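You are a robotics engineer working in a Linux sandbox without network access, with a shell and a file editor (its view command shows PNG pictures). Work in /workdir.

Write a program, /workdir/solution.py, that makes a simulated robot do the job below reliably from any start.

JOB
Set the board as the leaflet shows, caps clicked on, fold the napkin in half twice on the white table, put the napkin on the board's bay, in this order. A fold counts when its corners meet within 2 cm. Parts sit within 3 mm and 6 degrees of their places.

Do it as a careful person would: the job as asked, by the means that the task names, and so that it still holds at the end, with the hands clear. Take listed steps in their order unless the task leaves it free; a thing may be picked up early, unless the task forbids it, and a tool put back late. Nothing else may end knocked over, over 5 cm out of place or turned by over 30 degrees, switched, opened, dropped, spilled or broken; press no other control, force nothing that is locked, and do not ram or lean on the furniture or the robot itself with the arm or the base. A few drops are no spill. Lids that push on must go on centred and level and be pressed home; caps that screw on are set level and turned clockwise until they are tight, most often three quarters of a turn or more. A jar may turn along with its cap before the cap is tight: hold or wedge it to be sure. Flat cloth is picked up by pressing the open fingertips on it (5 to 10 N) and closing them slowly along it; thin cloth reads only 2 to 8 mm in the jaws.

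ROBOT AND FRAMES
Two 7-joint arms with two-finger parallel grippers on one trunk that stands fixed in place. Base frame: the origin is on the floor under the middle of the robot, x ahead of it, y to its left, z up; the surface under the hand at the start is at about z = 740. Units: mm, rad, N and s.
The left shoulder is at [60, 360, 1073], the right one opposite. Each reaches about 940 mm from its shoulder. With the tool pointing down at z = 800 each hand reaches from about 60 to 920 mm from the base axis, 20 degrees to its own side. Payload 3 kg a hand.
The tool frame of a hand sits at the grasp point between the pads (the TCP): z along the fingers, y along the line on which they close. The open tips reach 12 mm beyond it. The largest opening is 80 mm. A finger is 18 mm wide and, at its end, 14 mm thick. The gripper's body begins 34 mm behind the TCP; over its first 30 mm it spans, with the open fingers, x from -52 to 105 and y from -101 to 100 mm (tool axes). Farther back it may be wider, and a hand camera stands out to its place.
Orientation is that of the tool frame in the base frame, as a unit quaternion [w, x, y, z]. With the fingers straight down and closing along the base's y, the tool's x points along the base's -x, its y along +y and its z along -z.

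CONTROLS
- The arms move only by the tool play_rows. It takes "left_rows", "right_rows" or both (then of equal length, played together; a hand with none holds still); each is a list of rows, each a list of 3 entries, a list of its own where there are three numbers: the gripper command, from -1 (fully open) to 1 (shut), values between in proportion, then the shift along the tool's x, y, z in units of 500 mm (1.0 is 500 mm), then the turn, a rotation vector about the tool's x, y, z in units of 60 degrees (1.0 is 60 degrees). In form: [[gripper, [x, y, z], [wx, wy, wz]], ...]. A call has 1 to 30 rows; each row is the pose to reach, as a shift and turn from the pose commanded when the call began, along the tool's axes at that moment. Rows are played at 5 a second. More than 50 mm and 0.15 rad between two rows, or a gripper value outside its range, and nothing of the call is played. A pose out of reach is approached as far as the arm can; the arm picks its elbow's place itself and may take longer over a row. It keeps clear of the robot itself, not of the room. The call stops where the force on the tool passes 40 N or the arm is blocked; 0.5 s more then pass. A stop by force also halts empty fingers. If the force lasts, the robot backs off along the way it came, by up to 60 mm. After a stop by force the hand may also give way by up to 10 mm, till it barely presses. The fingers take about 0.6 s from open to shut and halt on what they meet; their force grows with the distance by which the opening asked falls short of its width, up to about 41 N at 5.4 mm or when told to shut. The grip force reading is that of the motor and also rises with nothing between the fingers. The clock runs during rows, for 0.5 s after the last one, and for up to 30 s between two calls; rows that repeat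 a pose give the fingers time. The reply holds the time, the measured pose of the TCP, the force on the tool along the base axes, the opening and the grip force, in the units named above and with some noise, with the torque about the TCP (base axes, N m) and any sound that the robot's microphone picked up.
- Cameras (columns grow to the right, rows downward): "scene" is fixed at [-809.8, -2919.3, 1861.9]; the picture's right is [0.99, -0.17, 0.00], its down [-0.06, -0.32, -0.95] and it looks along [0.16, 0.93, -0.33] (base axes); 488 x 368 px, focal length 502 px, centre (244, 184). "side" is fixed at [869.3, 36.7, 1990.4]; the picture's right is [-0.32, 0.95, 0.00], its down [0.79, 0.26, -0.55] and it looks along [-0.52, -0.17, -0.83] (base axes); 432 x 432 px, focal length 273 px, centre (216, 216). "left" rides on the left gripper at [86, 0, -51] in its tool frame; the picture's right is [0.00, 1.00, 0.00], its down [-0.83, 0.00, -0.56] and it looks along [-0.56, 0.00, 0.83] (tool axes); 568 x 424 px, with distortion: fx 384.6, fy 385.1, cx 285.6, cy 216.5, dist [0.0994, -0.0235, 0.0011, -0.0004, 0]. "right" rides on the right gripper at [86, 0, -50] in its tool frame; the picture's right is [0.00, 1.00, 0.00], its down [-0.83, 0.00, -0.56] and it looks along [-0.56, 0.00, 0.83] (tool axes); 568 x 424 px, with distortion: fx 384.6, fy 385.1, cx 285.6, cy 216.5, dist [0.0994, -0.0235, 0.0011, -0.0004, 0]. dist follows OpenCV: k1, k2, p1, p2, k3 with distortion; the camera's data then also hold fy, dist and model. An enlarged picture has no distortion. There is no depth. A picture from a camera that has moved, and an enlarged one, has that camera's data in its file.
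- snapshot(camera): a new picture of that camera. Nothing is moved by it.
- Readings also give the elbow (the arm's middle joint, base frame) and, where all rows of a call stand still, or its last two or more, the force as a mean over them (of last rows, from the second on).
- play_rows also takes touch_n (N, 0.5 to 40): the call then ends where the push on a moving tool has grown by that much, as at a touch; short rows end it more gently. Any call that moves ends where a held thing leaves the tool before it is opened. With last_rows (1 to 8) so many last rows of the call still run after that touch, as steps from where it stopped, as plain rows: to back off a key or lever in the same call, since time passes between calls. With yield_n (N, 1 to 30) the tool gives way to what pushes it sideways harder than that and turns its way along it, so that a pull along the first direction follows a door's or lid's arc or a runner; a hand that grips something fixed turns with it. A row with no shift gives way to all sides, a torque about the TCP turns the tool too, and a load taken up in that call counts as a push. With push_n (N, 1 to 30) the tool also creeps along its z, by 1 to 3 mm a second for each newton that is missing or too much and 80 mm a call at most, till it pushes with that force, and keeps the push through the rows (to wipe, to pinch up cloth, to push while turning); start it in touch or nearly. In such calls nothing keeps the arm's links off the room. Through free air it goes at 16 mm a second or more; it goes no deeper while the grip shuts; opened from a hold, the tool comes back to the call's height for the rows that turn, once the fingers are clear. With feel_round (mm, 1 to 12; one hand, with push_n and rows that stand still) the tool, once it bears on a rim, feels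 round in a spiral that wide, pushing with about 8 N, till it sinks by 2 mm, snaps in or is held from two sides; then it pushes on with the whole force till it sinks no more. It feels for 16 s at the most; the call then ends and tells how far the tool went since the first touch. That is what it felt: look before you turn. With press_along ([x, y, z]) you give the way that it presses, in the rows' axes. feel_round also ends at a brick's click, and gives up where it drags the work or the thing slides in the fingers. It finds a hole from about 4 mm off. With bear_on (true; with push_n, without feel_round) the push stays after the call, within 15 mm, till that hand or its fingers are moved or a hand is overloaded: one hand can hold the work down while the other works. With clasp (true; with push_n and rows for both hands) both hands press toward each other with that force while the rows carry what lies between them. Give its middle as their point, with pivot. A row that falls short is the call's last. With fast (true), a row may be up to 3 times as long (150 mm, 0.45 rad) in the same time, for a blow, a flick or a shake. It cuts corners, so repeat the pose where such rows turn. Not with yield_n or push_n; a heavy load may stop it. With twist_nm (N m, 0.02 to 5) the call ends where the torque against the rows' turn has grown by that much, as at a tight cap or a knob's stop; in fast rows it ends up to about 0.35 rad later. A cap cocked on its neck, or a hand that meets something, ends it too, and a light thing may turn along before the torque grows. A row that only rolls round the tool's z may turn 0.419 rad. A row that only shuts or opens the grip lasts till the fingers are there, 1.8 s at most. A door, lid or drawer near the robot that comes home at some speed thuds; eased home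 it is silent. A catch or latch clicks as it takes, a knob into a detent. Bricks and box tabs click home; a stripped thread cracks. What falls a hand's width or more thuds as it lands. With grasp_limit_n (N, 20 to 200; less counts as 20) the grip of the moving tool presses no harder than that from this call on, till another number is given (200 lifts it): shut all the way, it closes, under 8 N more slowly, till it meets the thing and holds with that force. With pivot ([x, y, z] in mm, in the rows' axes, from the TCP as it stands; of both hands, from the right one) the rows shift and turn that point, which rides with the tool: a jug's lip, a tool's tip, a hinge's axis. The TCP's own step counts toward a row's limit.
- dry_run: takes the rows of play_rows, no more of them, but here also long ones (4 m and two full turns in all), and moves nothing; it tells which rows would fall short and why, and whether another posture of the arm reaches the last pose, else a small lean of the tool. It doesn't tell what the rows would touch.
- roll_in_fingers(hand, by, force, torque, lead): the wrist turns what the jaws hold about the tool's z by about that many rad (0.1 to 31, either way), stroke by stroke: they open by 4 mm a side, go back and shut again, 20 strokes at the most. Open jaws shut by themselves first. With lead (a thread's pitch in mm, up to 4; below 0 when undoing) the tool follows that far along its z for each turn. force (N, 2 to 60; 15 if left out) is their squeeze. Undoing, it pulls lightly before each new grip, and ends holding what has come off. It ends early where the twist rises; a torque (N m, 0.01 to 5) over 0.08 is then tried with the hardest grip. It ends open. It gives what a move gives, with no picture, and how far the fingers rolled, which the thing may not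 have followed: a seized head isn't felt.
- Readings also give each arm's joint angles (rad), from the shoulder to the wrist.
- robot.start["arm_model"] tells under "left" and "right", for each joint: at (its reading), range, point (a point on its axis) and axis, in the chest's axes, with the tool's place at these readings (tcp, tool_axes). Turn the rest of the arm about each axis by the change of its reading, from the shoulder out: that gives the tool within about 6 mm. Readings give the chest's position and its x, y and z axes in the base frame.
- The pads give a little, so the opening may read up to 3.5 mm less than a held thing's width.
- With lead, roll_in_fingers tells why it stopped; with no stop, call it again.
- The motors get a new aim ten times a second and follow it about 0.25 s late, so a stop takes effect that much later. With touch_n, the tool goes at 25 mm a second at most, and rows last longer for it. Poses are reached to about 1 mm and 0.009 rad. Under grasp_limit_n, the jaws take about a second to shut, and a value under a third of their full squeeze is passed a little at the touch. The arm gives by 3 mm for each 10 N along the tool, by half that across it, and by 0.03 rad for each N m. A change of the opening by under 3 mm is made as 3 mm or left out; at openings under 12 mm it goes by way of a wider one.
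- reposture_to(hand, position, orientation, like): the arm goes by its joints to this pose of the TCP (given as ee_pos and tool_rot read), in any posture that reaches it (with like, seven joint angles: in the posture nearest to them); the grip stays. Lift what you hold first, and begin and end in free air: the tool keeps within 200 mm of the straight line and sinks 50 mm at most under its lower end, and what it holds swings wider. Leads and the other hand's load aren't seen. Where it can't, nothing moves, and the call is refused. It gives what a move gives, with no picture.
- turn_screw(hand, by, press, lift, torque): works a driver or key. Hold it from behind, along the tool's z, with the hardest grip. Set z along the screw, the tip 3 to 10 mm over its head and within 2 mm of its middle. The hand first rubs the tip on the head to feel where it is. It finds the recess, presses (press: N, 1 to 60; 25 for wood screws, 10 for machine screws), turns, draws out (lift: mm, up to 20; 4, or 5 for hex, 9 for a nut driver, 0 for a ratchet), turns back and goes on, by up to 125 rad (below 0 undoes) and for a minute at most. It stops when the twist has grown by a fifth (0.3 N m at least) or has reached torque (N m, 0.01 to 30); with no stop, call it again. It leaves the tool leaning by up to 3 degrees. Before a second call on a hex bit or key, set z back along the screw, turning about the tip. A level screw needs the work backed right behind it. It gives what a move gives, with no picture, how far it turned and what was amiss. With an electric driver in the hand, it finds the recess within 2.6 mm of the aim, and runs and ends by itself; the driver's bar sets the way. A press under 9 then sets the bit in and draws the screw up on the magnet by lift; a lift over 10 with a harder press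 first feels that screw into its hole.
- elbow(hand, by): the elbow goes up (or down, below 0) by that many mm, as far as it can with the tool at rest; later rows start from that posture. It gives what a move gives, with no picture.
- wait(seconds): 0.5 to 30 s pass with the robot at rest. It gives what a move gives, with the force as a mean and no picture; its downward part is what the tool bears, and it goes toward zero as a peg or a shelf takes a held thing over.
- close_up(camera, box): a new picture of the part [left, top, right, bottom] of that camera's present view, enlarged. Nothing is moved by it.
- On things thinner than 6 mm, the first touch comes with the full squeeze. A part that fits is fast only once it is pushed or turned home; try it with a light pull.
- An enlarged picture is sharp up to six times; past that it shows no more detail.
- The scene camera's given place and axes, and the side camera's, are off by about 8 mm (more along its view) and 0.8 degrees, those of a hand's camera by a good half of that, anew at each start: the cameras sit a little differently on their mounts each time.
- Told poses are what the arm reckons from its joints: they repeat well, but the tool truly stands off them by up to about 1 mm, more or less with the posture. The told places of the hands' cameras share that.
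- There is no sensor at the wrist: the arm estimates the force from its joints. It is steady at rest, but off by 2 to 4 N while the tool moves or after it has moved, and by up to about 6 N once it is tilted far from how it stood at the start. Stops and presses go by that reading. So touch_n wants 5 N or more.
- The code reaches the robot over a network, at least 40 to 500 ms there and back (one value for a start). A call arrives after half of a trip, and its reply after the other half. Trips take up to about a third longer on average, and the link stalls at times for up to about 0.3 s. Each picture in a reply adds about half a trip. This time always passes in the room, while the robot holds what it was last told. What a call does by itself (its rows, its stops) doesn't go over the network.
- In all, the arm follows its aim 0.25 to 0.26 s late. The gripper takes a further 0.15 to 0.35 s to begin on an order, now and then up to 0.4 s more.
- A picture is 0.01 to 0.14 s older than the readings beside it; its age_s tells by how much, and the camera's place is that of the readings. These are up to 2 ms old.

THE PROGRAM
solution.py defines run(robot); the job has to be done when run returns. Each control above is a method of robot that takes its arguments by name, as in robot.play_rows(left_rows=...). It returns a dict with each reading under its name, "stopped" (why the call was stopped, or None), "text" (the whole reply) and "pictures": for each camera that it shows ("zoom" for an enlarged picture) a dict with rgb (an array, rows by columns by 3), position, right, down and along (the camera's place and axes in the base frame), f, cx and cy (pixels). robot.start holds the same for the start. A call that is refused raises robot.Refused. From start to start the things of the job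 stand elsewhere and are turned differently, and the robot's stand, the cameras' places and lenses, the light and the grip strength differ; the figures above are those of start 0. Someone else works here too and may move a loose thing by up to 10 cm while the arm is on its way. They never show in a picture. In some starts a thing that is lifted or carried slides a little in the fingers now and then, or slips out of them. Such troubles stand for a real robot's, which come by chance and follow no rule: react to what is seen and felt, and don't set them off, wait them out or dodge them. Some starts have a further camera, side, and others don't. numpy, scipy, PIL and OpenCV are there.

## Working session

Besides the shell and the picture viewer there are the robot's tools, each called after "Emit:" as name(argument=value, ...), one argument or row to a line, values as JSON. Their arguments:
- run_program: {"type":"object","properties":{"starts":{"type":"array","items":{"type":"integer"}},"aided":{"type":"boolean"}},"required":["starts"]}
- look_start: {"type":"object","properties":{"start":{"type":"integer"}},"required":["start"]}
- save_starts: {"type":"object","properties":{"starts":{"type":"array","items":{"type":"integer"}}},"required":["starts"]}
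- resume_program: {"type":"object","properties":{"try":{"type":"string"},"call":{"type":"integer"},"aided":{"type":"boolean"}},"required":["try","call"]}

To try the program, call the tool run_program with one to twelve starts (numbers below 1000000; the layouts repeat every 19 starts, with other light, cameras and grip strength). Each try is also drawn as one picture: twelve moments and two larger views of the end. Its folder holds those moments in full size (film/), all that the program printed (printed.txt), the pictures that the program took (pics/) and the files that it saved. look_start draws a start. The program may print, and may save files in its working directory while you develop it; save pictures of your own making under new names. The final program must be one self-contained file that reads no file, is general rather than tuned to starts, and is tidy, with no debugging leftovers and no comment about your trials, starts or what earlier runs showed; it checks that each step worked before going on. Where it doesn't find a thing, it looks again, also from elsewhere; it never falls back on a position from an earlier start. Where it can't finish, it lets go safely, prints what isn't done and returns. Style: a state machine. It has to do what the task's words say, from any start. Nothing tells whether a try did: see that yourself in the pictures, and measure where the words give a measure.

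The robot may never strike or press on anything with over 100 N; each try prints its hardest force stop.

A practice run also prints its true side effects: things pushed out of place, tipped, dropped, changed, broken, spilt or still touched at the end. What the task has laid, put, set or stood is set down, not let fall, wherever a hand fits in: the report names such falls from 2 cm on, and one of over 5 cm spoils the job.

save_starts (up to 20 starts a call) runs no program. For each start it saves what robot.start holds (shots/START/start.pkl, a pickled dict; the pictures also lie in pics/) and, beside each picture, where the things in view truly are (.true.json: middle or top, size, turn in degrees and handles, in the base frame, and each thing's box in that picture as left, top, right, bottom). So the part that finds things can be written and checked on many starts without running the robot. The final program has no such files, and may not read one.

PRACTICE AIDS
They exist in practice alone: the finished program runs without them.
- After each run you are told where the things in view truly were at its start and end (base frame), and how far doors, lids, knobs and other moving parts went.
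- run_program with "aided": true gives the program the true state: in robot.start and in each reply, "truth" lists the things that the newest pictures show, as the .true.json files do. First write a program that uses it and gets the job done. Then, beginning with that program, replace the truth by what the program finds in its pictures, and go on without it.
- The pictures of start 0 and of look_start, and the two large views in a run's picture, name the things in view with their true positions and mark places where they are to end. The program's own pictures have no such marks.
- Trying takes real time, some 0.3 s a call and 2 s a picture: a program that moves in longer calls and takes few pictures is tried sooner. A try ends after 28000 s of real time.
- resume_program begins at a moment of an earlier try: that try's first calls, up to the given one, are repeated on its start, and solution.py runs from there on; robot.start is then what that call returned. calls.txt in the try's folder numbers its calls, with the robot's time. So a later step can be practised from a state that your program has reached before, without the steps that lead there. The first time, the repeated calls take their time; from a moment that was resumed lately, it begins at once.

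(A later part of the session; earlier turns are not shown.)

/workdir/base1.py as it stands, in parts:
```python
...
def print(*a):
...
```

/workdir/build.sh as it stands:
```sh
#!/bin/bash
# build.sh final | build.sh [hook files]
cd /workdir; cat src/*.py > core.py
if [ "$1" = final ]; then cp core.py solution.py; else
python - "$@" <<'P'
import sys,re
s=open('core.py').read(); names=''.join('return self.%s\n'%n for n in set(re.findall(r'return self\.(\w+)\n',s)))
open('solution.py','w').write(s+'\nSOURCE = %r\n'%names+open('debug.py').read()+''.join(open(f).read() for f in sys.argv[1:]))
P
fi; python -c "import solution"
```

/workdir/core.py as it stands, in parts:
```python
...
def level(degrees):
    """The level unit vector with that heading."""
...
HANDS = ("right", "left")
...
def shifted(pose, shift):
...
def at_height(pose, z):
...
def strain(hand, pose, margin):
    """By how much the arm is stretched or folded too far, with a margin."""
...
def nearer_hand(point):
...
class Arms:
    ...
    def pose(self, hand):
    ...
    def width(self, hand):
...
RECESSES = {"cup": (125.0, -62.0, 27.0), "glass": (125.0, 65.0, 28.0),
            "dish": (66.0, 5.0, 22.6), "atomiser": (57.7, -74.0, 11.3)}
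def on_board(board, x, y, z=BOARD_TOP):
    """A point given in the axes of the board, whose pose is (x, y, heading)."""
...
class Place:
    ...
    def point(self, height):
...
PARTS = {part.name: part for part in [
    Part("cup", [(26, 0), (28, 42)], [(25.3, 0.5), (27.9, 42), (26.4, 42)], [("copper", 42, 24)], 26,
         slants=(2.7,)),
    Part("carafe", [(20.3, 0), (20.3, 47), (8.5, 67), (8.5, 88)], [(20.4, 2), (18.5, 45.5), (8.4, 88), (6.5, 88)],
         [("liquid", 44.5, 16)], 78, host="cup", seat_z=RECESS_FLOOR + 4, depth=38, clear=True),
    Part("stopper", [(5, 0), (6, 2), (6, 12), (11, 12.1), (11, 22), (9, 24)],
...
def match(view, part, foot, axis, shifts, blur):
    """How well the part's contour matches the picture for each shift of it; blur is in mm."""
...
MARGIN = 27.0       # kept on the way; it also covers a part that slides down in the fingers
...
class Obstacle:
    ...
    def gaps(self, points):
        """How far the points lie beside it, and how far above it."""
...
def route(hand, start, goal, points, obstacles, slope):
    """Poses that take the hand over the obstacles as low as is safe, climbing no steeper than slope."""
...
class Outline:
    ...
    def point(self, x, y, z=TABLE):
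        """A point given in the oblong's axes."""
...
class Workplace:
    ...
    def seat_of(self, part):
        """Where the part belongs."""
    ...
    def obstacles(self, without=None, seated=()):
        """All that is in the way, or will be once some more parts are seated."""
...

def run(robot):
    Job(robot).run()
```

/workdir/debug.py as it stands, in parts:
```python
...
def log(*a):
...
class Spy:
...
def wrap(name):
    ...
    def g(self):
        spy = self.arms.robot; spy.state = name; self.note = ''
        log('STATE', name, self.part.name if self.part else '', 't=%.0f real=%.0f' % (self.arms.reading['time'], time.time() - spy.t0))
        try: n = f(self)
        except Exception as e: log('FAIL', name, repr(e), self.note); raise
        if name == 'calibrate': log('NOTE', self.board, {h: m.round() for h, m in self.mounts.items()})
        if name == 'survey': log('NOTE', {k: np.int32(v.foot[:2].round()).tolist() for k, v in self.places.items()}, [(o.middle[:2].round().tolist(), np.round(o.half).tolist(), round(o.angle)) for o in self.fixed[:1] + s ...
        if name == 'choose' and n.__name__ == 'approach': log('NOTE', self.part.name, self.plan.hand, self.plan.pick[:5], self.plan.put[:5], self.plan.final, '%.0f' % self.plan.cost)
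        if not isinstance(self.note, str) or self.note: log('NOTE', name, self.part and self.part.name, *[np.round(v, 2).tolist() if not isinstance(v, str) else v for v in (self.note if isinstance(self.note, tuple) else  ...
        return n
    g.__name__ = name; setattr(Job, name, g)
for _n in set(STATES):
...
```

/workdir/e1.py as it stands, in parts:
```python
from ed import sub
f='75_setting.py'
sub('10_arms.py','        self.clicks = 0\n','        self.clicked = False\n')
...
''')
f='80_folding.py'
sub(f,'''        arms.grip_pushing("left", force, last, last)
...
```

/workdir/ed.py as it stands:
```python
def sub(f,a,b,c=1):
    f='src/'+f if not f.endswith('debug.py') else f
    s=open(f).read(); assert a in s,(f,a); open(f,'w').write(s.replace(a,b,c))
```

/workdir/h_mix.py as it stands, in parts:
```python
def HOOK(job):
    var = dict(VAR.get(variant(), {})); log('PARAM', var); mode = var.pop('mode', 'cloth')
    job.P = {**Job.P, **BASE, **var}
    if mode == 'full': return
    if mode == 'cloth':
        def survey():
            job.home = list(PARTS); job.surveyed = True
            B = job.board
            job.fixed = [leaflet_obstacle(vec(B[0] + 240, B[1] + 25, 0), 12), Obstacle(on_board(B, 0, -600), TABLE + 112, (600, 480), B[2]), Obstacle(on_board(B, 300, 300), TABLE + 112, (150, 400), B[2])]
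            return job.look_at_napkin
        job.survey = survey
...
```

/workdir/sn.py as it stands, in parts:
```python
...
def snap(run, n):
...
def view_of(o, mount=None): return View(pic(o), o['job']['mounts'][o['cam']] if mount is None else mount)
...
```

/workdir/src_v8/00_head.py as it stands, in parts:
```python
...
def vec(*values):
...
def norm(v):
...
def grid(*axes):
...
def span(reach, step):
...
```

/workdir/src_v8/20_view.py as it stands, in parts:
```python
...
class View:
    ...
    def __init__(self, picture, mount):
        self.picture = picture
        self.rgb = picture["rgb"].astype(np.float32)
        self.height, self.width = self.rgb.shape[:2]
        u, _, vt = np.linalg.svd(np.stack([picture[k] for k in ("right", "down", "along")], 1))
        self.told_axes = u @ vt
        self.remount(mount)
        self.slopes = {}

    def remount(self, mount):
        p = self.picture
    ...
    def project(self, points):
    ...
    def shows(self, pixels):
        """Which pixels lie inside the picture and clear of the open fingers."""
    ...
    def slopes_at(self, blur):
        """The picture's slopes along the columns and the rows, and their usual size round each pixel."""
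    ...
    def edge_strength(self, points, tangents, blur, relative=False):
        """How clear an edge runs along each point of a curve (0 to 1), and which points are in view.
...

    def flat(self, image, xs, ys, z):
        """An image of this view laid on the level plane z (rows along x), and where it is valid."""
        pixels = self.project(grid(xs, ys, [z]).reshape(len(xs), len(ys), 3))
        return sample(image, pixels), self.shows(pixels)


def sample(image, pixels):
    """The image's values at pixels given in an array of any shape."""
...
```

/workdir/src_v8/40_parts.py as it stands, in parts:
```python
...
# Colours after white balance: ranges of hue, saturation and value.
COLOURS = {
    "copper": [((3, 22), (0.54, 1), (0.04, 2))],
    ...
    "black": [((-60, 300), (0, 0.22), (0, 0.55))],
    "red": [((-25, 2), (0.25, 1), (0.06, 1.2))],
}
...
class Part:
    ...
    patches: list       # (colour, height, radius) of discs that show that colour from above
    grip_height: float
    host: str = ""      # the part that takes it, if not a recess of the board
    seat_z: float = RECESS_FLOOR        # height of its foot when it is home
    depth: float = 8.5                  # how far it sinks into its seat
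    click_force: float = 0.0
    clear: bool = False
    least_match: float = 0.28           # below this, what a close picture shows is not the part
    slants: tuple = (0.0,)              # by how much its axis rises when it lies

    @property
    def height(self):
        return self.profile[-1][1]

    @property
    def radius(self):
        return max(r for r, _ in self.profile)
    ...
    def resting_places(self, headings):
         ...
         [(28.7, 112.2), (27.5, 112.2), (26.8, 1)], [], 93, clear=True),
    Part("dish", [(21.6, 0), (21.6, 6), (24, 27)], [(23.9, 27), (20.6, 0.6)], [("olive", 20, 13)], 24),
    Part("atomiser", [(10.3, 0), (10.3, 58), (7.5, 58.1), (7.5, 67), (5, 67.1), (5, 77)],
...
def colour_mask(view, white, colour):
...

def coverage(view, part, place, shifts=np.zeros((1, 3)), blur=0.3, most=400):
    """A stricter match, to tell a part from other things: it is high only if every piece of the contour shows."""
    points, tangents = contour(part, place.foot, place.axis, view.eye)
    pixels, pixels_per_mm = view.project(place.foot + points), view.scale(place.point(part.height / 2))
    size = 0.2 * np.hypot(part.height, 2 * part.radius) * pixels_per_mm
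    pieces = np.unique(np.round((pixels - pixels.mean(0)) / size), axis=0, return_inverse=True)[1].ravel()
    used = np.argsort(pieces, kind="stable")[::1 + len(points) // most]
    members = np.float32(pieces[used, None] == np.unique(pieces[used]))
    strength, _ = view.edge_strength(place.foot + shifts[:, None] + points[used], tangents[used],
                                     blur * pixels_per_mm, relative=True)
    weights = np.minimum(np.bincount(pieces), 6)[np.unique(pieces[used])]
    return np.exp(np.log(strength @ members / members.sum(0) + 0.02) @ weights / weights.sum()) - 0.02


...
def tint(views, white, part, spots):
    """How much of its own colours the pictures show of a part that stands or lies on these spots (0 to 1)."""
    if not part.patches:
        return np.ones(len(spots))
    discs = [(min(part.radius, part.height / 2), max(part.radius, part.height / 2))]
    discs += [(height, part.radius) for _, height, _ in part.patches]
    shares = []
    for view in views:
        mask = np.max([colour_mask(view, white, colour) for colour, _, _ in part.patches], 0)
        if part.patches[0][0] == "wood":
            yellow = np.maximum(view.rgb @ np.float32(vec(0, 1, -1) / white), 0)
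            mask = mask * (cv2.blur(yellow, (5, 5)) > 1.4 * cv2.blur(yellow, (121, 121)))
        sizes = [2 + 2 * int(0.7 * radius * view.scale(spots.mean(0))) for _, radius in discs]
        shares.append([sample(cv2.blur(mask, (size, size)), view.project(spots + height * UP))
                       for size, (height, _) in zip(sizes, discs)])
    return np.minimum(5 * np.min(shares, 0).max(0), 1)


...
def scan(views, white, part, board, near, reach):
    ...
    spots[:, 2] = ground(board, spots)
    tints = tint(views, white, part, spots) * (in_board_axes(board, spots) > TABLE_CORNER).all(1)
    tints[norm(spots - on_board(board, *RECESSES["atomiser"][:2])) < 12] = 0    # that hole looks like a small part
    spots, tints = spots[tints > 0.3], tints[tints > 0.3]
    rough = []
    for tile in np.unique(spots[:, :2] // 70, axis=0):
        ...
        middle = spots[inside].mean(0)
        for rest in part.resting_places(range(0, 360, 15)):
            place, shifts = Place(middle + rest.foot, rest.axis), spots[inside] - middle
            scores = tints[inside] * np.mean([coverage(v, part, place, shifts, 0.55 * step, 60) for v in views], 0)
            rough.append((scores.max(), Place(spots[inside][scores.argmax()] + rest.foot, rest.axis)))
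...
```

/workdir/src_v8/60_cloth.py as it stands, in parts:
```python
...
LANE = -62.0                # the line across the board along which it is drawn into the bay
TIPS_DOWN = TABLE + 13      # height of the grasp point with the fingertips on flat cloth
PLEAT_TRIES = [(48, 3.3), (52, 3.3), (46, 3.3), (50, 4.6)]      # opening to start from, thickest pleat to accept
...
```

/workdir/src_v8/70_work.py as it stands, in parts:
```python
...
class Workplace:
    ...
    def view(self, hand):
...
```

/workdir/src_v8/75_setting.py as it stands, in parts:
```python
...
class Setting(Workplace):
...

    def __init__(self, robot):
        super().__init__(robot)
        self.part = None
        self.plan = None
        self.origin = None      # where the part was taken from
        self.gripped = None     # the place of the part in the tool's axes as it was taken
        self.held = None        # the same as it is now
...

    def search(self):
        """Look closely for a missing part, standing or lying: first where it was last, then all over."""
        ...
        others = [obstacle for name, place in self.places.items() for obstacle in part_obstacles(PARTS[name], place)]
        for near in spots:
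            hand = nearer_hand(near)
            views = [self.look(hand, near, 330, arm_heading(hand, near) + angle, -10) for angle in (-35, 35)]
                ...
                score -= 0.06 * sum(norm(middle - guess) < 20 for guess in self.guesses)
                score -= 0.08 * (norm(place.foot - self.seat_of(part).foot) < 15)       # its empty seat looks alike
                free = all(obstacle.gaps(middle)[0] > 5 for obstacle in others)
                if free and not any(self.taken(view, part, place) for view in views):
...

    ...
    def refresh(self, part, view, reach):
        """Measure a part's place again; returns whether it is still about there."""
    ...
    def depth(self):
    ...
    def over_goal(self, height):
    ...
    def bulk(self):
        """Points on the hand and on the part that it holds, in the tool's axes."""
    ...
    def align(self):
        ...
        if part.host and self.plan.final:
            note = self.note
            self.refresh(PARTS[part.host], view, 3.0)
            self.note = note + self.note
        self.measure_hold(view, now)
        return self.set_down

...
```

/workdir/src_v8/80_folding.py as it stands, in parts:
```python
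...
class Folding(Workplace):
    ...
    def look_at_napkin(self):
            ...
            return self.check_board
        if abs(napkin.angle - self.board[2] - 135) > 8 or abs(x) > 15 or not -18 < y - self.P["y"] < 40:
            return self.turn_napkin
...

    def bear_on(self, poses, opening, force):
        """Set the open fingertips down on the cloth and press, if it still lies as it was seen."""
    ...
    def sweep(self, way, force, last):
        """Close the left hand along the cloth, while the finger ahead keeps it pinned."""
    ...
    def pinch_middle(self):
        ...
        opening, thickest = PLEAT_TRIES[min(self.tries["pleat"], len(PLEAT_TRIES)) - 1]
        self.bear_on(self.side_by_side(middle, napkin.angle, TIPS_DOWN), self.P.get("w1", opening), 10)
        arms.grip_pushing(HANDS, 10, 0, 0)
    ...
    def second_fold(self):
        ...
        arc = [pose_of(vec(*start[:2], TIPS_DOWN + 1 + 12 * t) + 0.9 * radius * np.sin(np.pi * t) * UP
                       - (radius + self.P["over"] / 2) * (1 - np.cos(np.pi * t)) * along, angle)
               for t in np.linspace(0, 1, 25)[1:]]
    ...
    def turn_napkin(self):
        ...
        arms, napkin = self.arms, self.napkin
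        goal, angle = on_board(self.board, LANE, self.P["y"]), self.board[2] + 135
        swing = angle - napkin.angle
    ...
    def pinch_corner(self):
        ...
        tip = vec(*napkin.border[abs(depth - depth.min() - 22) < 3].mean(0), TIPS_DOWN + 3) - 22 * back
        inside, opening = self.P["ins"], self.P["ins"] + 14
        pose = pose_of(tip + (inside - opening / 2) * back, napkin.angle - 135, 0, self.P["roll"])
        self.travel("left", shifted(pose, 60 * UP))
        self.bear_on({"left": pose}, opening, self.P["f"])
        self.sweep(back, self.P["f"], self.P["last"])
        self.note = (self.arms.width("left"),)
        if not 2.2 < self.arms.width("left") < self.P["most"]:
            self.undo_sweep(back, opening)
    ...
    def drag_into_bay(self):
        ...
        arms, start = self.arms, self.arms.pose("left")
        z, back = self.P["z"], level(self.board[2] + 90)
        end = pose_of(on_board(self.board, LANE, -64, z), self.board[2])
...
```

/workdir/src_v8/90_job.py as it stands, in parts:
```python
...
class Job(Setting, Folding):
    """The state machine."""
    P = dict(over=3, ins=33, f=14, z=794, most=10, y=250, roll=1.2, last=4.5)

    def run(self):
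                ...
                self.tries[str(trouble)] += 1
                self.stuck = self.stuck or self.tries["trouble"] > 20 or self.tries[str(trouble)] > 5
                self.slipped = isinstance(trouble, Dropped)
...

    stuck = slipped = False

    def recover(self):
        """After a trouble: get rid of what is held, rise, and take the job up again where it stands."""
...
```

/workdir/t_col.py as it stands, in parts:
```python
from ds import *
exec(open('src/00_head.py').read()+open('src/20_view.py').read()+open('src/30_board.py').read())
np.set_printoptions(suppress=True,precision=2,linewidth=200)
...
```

```bash
cd /workdir; python - <<'E'
from ed import sub
sub('20_view.py','''        self.slopes = {}

    def remount''','''        self.slopes, self.lines = {}, {}

    def remount''')
sub('20_view.py','''    def flat(self, image''','''    def edge_nearby(self, points, tangents, reach):
        """How clear a fine edge of a curve's direction is to be found within reach (pixels) of each of its points."""
        if reach not in self.lines:
            du, dv, usual = self.slopes_at(0)
            maps = []
            for cos, sin, _ in map(level, range(0, 180, 15)):
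                clear = np.maximum(norm(du * cos + dv * sin) - norm(du * sin - dv * cos), 0)
                end = np.int32(np.round(4 * vec(-sin, cos)))
                stroke = cv2.line(np.zeros((9, 9), np.float32), (4 + end).tolist(), (4 - end).tolist(), 1)
                line = cv2.filter2D(np.float32(clear / (clear + 3 * usual + 0.01)), -1, stroke / stroke.sum())
                maps.append(cv2.dilate(line, cv2.getStructuringElement(cv2.MORPH_ELLIPSE, (2 * reach + 1,) * 2)))
            self.lines[reach] = np.array(maps)
        pixels, normals = self.normals(points, tangents)
        direction = np.int32(np.round(np.degrees(np.arctan2(normals[..., 1], normals[..., 0])) / 15)) % 12
        u, v = np.moveaxis(np.int32(np.clip(pixels + 0.5, 0, (self.width - 1, self.height - 1))), -1, 0)
        return self.lines[reach][direction, v, u] * self.shows(pixels)

    def flat(self, image''')
sub('40_parts.py','''def coverage(view, part, place, shifts=np.zeros((1, 3)), blur=0.3, most=400):
    """A stricter match, to tell a part from other things: it is high only if every piece of the contour shows."""''',
'''def coverage(view, part, place, shifts=np.zeros((1, 3)), slack=0.0):
    """A stricter match, to tell a part from other things: it is high only if every piece of the contour shows.

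    With slack, the place may be wrong by that much.
    """''')
sub('40_parts.py','[::1 + len(points) // most]','[::1 + len(points) // (60 if slack else 400)]')
sub('40_parts.py','''    strength, _ = view.edge_strength(place.foot + shifts[:, None] + points[used], tangents[used],
                                     blur * pixels_per_mm, relative=True)
''','''    curves = place.foot + shifts[:, None] + points[used], tangents[used]
    if slack and (part.clear or ALL):
        strength = view.edge_nearby(*curves, round(0.7 * slack * pixels_per_mm))
    else:
        strength, _ = view.edge_strength(*curves, max(0.3, 0.55 * slack) * pixels_per_mm, relative=True)
''')
sub('40_parts.py','coverage(v, part, place, shifts, 0.55 * step, 60)','coverage(v, part, place, shifts, step)')
sub('40_parts.py','resting_places(range(0, 360, 15))','resting_places(range(0, 360, 10 if part.height > 80 else 15))')
sub('40_parts.py','COLOURS = {','ALL = True\nCOLOURS = {')
E
./build.sh; (python t30.py 0 > v/r0.txt 2>&1 &  python t30.py 1 > v/r1.txt 2>&1; wait)
cat > cmp.py <<'E'
import re,sys
def load(fs):
    D={}
    for f in fs:
        for l in open(f):
            w=l.split(); g=lambda k:float((re.search(r' %s ([\d.]+)'%k,l) or [0,-1])[1]); D[tuple(w[:3])]=(g('T'),g('N'),g('F'),g('tilt'))
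    return D
A=load(['v/r0_old.txt','v/r1_old.txt']); B=load(['v/r0.txt','v/r1.txt'])
for k in sorted(A):
    if k in B and (abs(A[k][0]-B[k][0])>0.03 or abs(A[k][2]-B[k][2])>0.04 and max(A[k][2],B[k][2])>0.16): print(*k,A[k],'->',B[k][:3])
print(len(A),len(B))
E
python cmp.py
```

```text
glass s 041:760:49 (0.0, 0.24, 0.14, 96.0) -> (0.23, 0.13, 0.16)
glass s 041:760:68 (0.1, 0.11, 0.13, 96.0) -> (0.0, 0.11, 0.13)
stopper s 037:649:50 (0.14, 0.0, 0.21, 0.0) -> (0.0, 0.0, 0.19)
105 105
```

```bash
cd /workdir; python - <<'E'
from ed import sub
sub('40_parts.py','ALL = True\n','')
sub('40_parts.py','if slack and (part.clear or ALL):','if slack:')
sub('40_parts.py','max(0.3, 0.55 * slack) * pixels_per_mm','0.3 * pixels_per_mm')
E
./build.sh; python t26.py 045_start875 glass 21 23 25 2>&1 | cut -c1-330; python t26.py 045_start890 dish 21 2>&1 | cut -c1-330; grep -E "NOTE|FAIL|inject" runs/045_start890/log.txt | cut -c1-200
```

```text
21 [778.0, 238.0, 767.0] 90 None tint [1.] 10s [(np.float64(0.19), array([778.8, 237. , 769. ]), array([1., 0., 0.])), (np.float64(0.16), array([735.2,  87.6, 764.2]), array([ 0.6, -0.8,  0.1])), (np.float64(0.13), array([730.4, 123.7, 769. ]), array([ 0.4, -0.9,  0. ]))]
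23 [778.0, 238.0, 767.0] 90 None tint [1.] 10s [(np.float64(0.25), array([776.6, 236.3, 769. ]), array([1., 0., 0.])), (np.float64(0.17), array([777.9, 236.7, 769. ]), array([-1. , -0.1,  0. ])), (np.float64(0.16), array([741. ,  84.3, 769. ]), array([ 0.5, -0.8,  0. ]))]
25 [778.0, 238.0, 767.0] 90 None tint [1.] 11s [(np.float64(0.24), array([778.7, 236.7, 769. ]), array([1., 0., 0.])), (np.float64(0.15), array([713.1, 233.6, 769. ]), array([-1. , -0.1,  0. ])), (np.float64(0.13), array([720. , 212.9, 769. ]), array([-0.8, -0.6,  0. ]))]
21 [501.0, -331.0, 762.0] 82 None tint [0.] 0s []
PARAM {'mode': 'dish', 'inject': 'dish', 'tip': -55, 'far': 30}
NOTE [ 465.3 -159.     0. ] {'right': array([ 3., -2., -0., -9.,  3., -1.,  3.]), 'left': array([-1., -1., -9.,  7., -2., -2., -2.])}
NOTE {'cup': [588, -7], 'carafe': [617, -332], 'stopper': [480, 108], 'glass': [697, 199], 'dish': [484, -321], 'atomiser': [308, -355], 'cap': [530, 204]} [([774.0, -128.0], [100.0, 216.0], -2), ([48
NOTE dish right [ 483.9 -320.5  764.     5.3    0. ] [ 531.3 -153.9  777.    23.6    0. ] True 14
NOTE grasp dish [0.19, -0.1, 0.0] 0.56
STATE inject
FAIL search Failed('the dish is nowhere to be seen') 
FAIL search Failed('the dish is nowhere to be seen') 
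FAIL search Failed('the dish is nowhere to be seen') 
FAIL search Failed('the dish is nowhere to be seen') 
```

View /workdir/v/a.png

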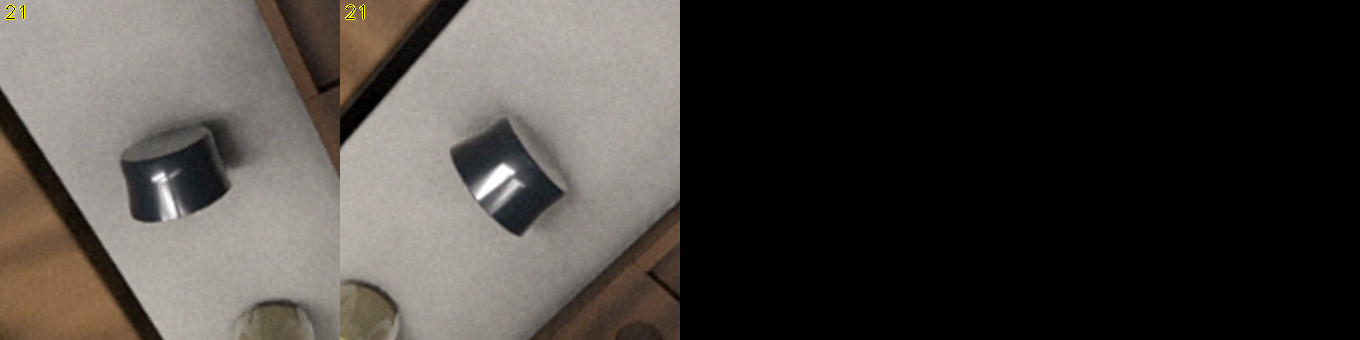

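```bash
cd /workdir; python - <<'E'
from sn import *
for n in (21,22):
    o=snap('045_start890',n); v=view_of(o); w=o['job']['whites'][o['cam']]
    hsv=cv2.cvtColor(np.float32(cv2.GaussianBlur(v.rgb,(0,0),0.8)/w),cv2.COLOR_RGB2HSV)
    p=v.project(vec(501,-331,762)+grid(span(14,2),span(14,2),[10])); s=sample(hsv,p); s=s[s[:,2]<0.45]
    print(np.percentile(s,[10,50,90],0).round(2).tolist(), sample(colour_mask(v,w,'black'),p).mean())
E
python - <<'E'
from ed import sub
sub('40_parts.py','''    "red": [''','''    "steel": [((170, 250), (0.1, 1), (0, 0.45))],
    "red": [''')
sub('40_parts.py','''    slants: tuple = (0.0,) ''','''    skin: tuple = ()                    # more colours that it shows when it lies
    slants: tuple = (0.0,) ''')
sub('40_parts.py','''[("olive", 20, 13)], 24),''','''[("olive", 20, 13)], 24,
         skin=("steel",), slants=(7.0,)),''')
sub('40_parts.py','''        mask = np.max([colour_mask(view, white, colour) for colour, _, _ in part.patches], 0)
        if part.patches[0][0] == "wood":''','''        colours = [colour for colour, _, _ in part.patches] + list(part.skin)
        mask = np.max([colour_mask(view, white, colour) for colour in colours], 0)
        if "wood" in colours:''')
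E
./build.sh;  python t26.py 045_start890 dish 21 2>&1 | cut -c1-330
```

```text
[[209.04, 0.15, 0.22], [214.25, 0.24, 0.32], [220.32, 0.33, 0.42]] 0.28460503
[[208.02, 0.18, 0.29], [213.04, 0.26, 0.34], [218.21, 0.31, 0.41]] 0.20966145
21 [501.0, -331.0, 762.0] 82 None tint [1.] 3s [(np.float64(0.52), array([ 501.3, -330.4,  763.1]), array([ 1. , -0.2,  0.1])), (np.float64(0.2), array([ 502. , -328.3,  761.5]), array([-1. ,  0.2, -0.2])), (np.float64(0.2), array([ 500.4, -327.4,  752. ]), array([ 0.1, -0.2,  1. ]))]
```

```bash
cd /workdir; python - <<'E'
from ed import sub
import re
# search: any empty seat looks alike
sub('75_setting.py','''                score -= 0.08 * (norm(place.foot - self.seat_of(part).foot) < 15)       # its empty seat looks alike
''','''                score -= 0.08 * any(norm(place.foot - hole) < 15 for hole in holes)     # a recess looks alike
''')
sub('75_setting.py','''        for near in spots:
            hand = nearer_hand(near)''','''        holes = [on_board(self.board, x, y) for x, y, _ in RECESSES.values()]
        for near in spots:
            hand = nearer_hand(near)''')
sub('75_setting.py','''            note = self.note
            self.refresh(PARTS[part.host], view, 3.0)
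            self.note = note + self.note
''','''            self.refresh(PARTS[part.host], view, 3.0)
''')
for f in ('75_setting.py','80_folding.py'):
    s=open('src/'+f).read()
    s=re.sub(r'^ *self\.(note \+?= |probe\().*\n','',s,flags=re.M); open('src/'+f,'w').write(s)
sub('60_cloth.py','''TIPS_DOWN =''','''RUN_UP = 250.0              # how far beside the board's middle it lies before that
TIPS_DOWN =''')
sub('80_folding.py','y - self.P["y"]','y - RUN_UP')
sub('80_folding.py','LANE, self.P["y"]','LANE, RUN_UP')
sub('80_folding.py','self.P.get("w1", opening)','opening')
sub('80_folding.py','(radius + self.P["over"] / 2)','(radius + 1.5)')
sub('80_folding.py','''inside, opening = self.P["ins"], self.P["ins"] + 14''','inside, opening, force = 33, 47, 14')
sub('80_folding.py','self.P["roll"]','1.2')
sub('80_folding.py','opening, self.P["f"])','opening, force)')
sub('80_folding.py','self.sweep(back, self.P["f"], self.P["last"])','self.sweep(back, force, 4.5)')
sub('80_folding.py','self.P["most"]','10')
sub('80_folding.py','self.P["z"]','TABLE + 54')
sub('90_job.py','''    P = dict(over=3, ins=33, f=14, z=794, most=10, y=250, roll=1.2, last=4.5)
''','''
    def __init__(self, robot):
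        super().__init__(robot)
        self.slipped = False    # whether the last trouble was that a part left the fingers
        self.stuck = False      # whether the troubles have become too many to go on
''')
sub('90_job.py','''    stuck = slipped = False

''','')
sub('90_job.py','self.stuck = self.stuck or self','self.stuck |= self')
E
grep -n "self\.P\b\|note\|probe" src/*.py; cat src/*.py | awk 'length>120 {print FILENAME": "length": "$0}'; python -m pyflakes core.py 2>&1 | head; which flake8 pylint ruff
```

```text
-: 124:     return (np.degrees(np.arctan2(-held.axis[0], -held.axis[2]) - np.arctan2(axis @ level(yaw), axis[2])) + 180) % 360 - 180
-: 122:             if gaps[i] > 2.5 and strain(hand, poses[i], 0) == 0 and all(abs(poses[i][3] - p[3]) > apart for _, p in best):
-: 122:         way = route(hand, self.arms.pose(hand), self.over_goal(self.depth() + MARGIN), self.bulk(), self.obstacles(), 0.8)
-: 122:             poses = [at_height(shifted(start, way * (first - opening) / 2), arms.pose("left")[2]) for opening in openings]
python3.13: No module named pyflakeswhich: no flake8 in (/usr/local/sbin:/usr/local/bin:/usr/sbin:/usr/bin:/sbin:/bin)
which: no pylint in (/usr/local/sbin:/usr/local/bin:/usr/sbin:/usr/bin:/sbin:/bin)
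which: no ruff in (/usr/local/sbin:/usr/local/bin:/usr/sbin:/usr/bin:/sbin:/bin)
```

```bash
cd /workdir; cat cs.py; cat st.sh; ls runs/044*/ -d; ls runs/044_start856 | head -30; cat runs/044_start857/printed.txt 2>/dev/null | tail -30 | cut -c1-250
```

```text
# cloth summary: python cs.py RUN [-v]
import sys,glob,re,numpy as np
for d in sorted(glob.glob('runs/'+sys.argv[1]+'*')):
    out=[]; par=''; prev=''; cur=''; fresh=False
    for l in open(d+'/log.txt'):
        if l.startswith('PARAM'): par=l[6:].strip().replace("'",'').replace(': ','=').replace(' ','')
        elif l.startswith('STATE'): prev,cur=cur,l.split()[1]; fresh=True
        elif l.startswith('PROBE'): prev=l.split()[1]; fresh=2
        elif l.startswith('  SHOT') and '[[' in l and (cur=='look_at_napkin' and fresh or fresh==2):
            fresh=False
            C=np.array(eval(l[l.index('[['):l.index(']]')+2]))
            sp=max(np.linalg.norm(a-b) for a in C for b in C)
            if sp>300: continue
            if sp>200: sp=min(max(np.linalg.norm(C[0]-C[3]),np.linalg.norm(C[1]-C[2])),max(np.linalg.norm(C[0]-C[1]),np.linalg.norm(C[3]-C[2]))); out.append('%s:%d'%(prev[:4],sp)); continue
            out.append('%s:%d'%(prev[:4],sp)+(str((C-C[2])[[0,1,3],:2].tolist()).replace(' ','').replace('],[',' ')[1:-1] if '-v' in sys.argv else ''))
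        elif l.startswith('NOTE pinch'): out.append('w='+(l[l.index('['):].strip().replace(' ','') if 'middle' in l else l.split()[-1]))
        elif l.startswith('FAIL'): out.append('X'+l[l.index("')")+2:].strip().replace(' ','') if 'did not take' in l else 'FAIL('+l[l.index('(')+2:][:36].strip()+')')
        elif 'STOP' in l and 'push on a moving' not in l and ('pinch' in cur or 'fold' in cur or 'napkin' in cur or 'drag' in cur): out.append('!'+('L' if 'left the' in l else 'F' if 'its limit' in l else l[l.index('STOP'):][:40].strip()))
    n=int(d.split('start')[1]); print(n,'L%d'%(n%19),par,' '.join(out))
#!/bin/bash
# st.sh RUNPREFIX [regex]
for d in runs/$1*; do echo "== $d"; grep -E "${2:-NOTE|FAIL|>}" $d/log.txt | cut -c1-${3:-200}; done
runs/044_start855/
runs/044_start856/
runs/044_start858/
runs/044_start859/
runs/044_start861/
runs/044_start862/
runs/044_start864/
runs/044_start865/
runs/044_start866/
runs/044_start867/
runs/044_start868/
runs/044_start871/
calls.txt
film
film.png
log.txt
pics
printed.txt
snap001.pkl
snap002.pkl
snap003.pkl
snap004.pkl
snap005.pkl
snap006.pkl
snap007.pkl
snap008.pkl
snap009.pkl
snap010.pkl
snap011.pkl
snap012.pkl
snap013.pkl
snap014.pkl
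snap015.pkl
snap016.pkl
snap017.pkl
snap018.pkl
snap019.pkl
snap020.pkl
snap021.pkl
snap022.pkl
snap023.pkl
snap024.pkl
```

```bash
cd /workdir; python - <<'E'
from ed import sub
sub('75_setting.py','''    return (np.degrees(np.arctan2(-held.axis[0], -held.axis[2]) - np.arctan2(axis @ level(yaw), axis[2])) + 180) % 360 - 180
''','''    tilt = np.arctan2(-held.axis[0], -held.axis[2]) - np.arctan2(axis @ level(yaw), axis[2])
    return (np.degrees(tilt) + 180) % 360 - 180
''')
sub('75_setting.py','''            if gaps[i] > 2.5 and strain(hand, poses[i], 0) == 0 and all(abs(poses[i][3] - p[3]) > apart for _, p in best):
''','''            new = all(abs(poses[i][3] - pose[3]) > apart for _, pose in best)
            if new and gaps[i] > 2.5 and strain(hand, poses[i], 0) == 0:
''')
sub('75_setting.py','''        way = route(hand, self.arms.pose(hand), self.over_goal(self.depth() + MARGIN), self.bulk(), self.obstacles(), 0.8)
''','''        goal = self.over_goal(self.depth() + MARGIN)
        way = route(hand, self.arms.pose(hand), goal, self.bulk(), self.obstacles(), 0.8)
''')
sub('80_folding.py','''            poses = [at_height(shifted(start, way * (first - opening) / 2), arms.pose("left")[2]) for opening in openings]
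''','''            start[2] = arms.pose("left")[2]
            poses = [shifted(start, way * (first - opening) / 2) for opening in openings]
''')
s=open('debug.py').read()
s=s.replace('''        except Exception as e: log('FAIL', name, repr(e), self.note); raise
''','''        except Exception as e:
            log('FAIL', name, repr(e), [self.arms.width(h) for h in HANDS] if 'pinch' in name else '')
            if not isinstance(e, Failed): log(traceback.format_exc())
            raise
        if name.startswith('pinch'): log('NOTE', name, [self.arms.width(h) for h in HANDS] if 'middle' in name else self.arms.width('left'))
        if name == 'look_at_napkin' and self.napkin: k = self.napkin; log('NOTE', name, k.middle[:2], '%.1f' % k.angle, k.size, '%.2f' % (k.area / k.size.prod()))
''').replace("; self.note = ''","")
s='\n'.join(l for l in s.split('\n') if 'self.note' not in l and 'probe' not in l)
s=s.replace('def run(robot):','''def watch(owner, name, tell):
    f = owner[name] if isinstance(owner, dict) else getattr(owner, name)
    def g(*a, **k):
        r = f(*a, **k); t = tell(r, *a)
        if t: log('NOTE', name, *t)
        return r
    owner.__setitem__(name, g) if isinstance(owner, dict) else setattr(owner, name, g)
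watch(globals(), 'scan', lambda r, views, white, part, *a: [part.name] + [x for s, p in r[:3] for x in ('%.2f' % s, p.point(part.height / 2), p.axis)])
watch(Job, 'refresh', lambda r, self, part, view, reach: [part.name, r, self.places[part.name].foot, '%.2f' % match(view, part, self.places[part.name].foot, self.places[part.name].axis, np.zeros((1, 3)), 0.2)[0]])
watch(Job, 'measure_hold', lambda r, self, *a: [self.part.name, 'shift', self.held.foot - self.gripped.foot, 'swing', np.degrees(self.held.axis - self.gripped.axis), 'board', self.board])
watch(Job, 'has_sunk', lambda r, self: [self.part.name, r, (self.arms.pose(self.plan.hand) - self.over_goal(0))[:3]])
def run(robot):''')
open('debug.py','w').write(s)
E
./build.sh; cat debug.py | sed -n 28,70p | cut -c1-160; python - <<'E'
import ast,re
s=open('core.py').read(); t=ast.parse(s)
names=set()
for n in ast.walk(t):
    if isinstance(n,(ast.FunctionDef,ast.ClassDef)): names.add(n.name)
    if isinstance(n,ast.Name) and isinstance(n.ctx,ast.Store): names.add(n.id)
    if isinstance(n,ast.Attribute) and isinstance(n.ctx,ast.Store): names.add(n.attr)
print([n for n in names if len(re.findall(r'\b%s\b'%n,s))<2])
for f in ast.walk(t):
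    if isinstance(f,ast.FunctionDef):
        st={n.id for n in ast.walk(f) if isinstance(n,ast.Name) and isinstance(n.ctx,ast.Store)}|{a.arg for a in f.args.args}; ld={n.id for n in ast.walk(f) if isinstance(n,ast.Name) and isinstance(n.ctx,ast.Load)}
        if st-ld-{'_','self'}: print(f.name,st-ld-{'_','self'})
E
```

```text
                    if not l.startswith(('time', 'left_', 'right_', 'chest', 'right joints', 'left joints', 'stopped', 'stops so')): log('     >', l)
            return o
        return call
FULL = {'cup': 'copper cup', 'carafe': 'small carafe', 'stopper': 'carafe stopper', 'glass': 'small martini glass', 'dish': 'olive dish', 'atomiser': 'vermouth 
STATES = re.findall(r'return self\.(\w+)\n', SOURCE) + ['find_board', 'recover', 'finish', 'check_board', 'look_at_napkin', 'choose']
def wrap(name):
    f = getattr(Job, name)
    def g(self):
        spy = self.arms.robot; spy.state = name
        log('STATE', name, self.part.name if self.part else '', 't=%.0f real=%.0f' % (self.arms.reading['time'], time.time() - spy.t0))
        try: n = f(self)
        except Exception as e:
            log('FAIL', name, repr(e), [self.arms.width(h) for h in HANDS] if 'pinch' in name else '')
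            if not isinstance(e, Failed): log(traceback.format_exc())
            raise
        if name.startswith('pinch'): log('NOTE', name, [self.arms.width(h) for h in HANDS] if 'middle' in name else self.arms.width('left'))
        if name == 'look_at_napkin' and self.napkin: k = self.napkin; log('NOTE', name, k.middle[:2], '%.1f' % k.angle, k.size, '%.2f' % (k.area / k.size.prod()
        if name == 'calibrate': log('NOTE', self.board, {h: m.round() for h, m in self.mounts.items()})
        if name == 'survey': log('NOTE', {k: np.int32(v.foot[:2].round()).tolist() for k, v in self.places.items()}, [(o.middle[:2].round().tolist(), np.round(o
        if name == 'choose' and n.__name__ == 'approach': log('NOTE', self.part.name, self.plan.hand, self.plan.pick[:5], self.plan.put[:5], self.plan.final, '%
        return n
    g.__name__ = name; setattr(Job, name, g)
for _n in set(STATES):
    if callable(getattr(Job, _n, None)): wrap(_n)
def watch(owner, name, tell):
    f = owner[name] if isinstance(owner, dict) else getattr(owner, name)
    def g(*a, **k):
        r = f(*a, **k); t = tell(r, *a)
        if t: log('NOTE', name, *t)
        return r
    owner.__setitem__(name, g) if isinstance(owner, dict) else setattr(owner, name, g)
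watch(globals(), 'scan', lambda r, views, white, part, *a: [part.name] + [x for s, p in r[:3] for x in ('%.2f' % s, p.point(part.height / 2), p.axis)])
watch(Job, 'refresh', lambda r, self, part, view, reach: [part.name, r, self.places[part.name].foot, '%.2f' % match(view, part, self.places[part.name].foot, sel
watch(Job, 'measure_hold', lambda r, self, *a: [self.part.name, 'shift', self.held.foot - self.gripped.foot, 'swing', np.degrees(self.held.axis - self.gripped.a
watch(Job, 'has_sunk', lambda r, self: [self.part.name, r, (self.arms.pose(self.plan.hand) - self.over_goal(0))[:3]])
def run(robot):
    spy = Spy(robot); spy.job = Job(spy)
    try: HOOK(spy.job); spy.job.run()
    except Exception: log(traceback.format_exc()); builtins.print(traceback.format_exc()[-500:])
def HOOK(job): pass
[]
```

```bash
cd /workdir; sed -i 's/job.P = {\*\*Job.P, \*\*BASE, \*\*var}/job.P = {**BASE, **var}/' h_mix.py
cat > h_var.py <<'E'
BASE = dict()
VAR = {}
B0 = 912
for i in range(19): VAR[B0 + i] = dict(mode='full')
VAR[B0 + 1] = dict(mode='glass', inject='glass', tip=-30)
VAR[B0 + 9] = dict(mode='glass', inject='glass', tip=-32, far=100)
VAR[B0 + 16] = dict(mode='dish', inject='dish', tip=-55, far=30)
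E
./build.sh h_mix.py h_var.py
```

```text
(no output)
```

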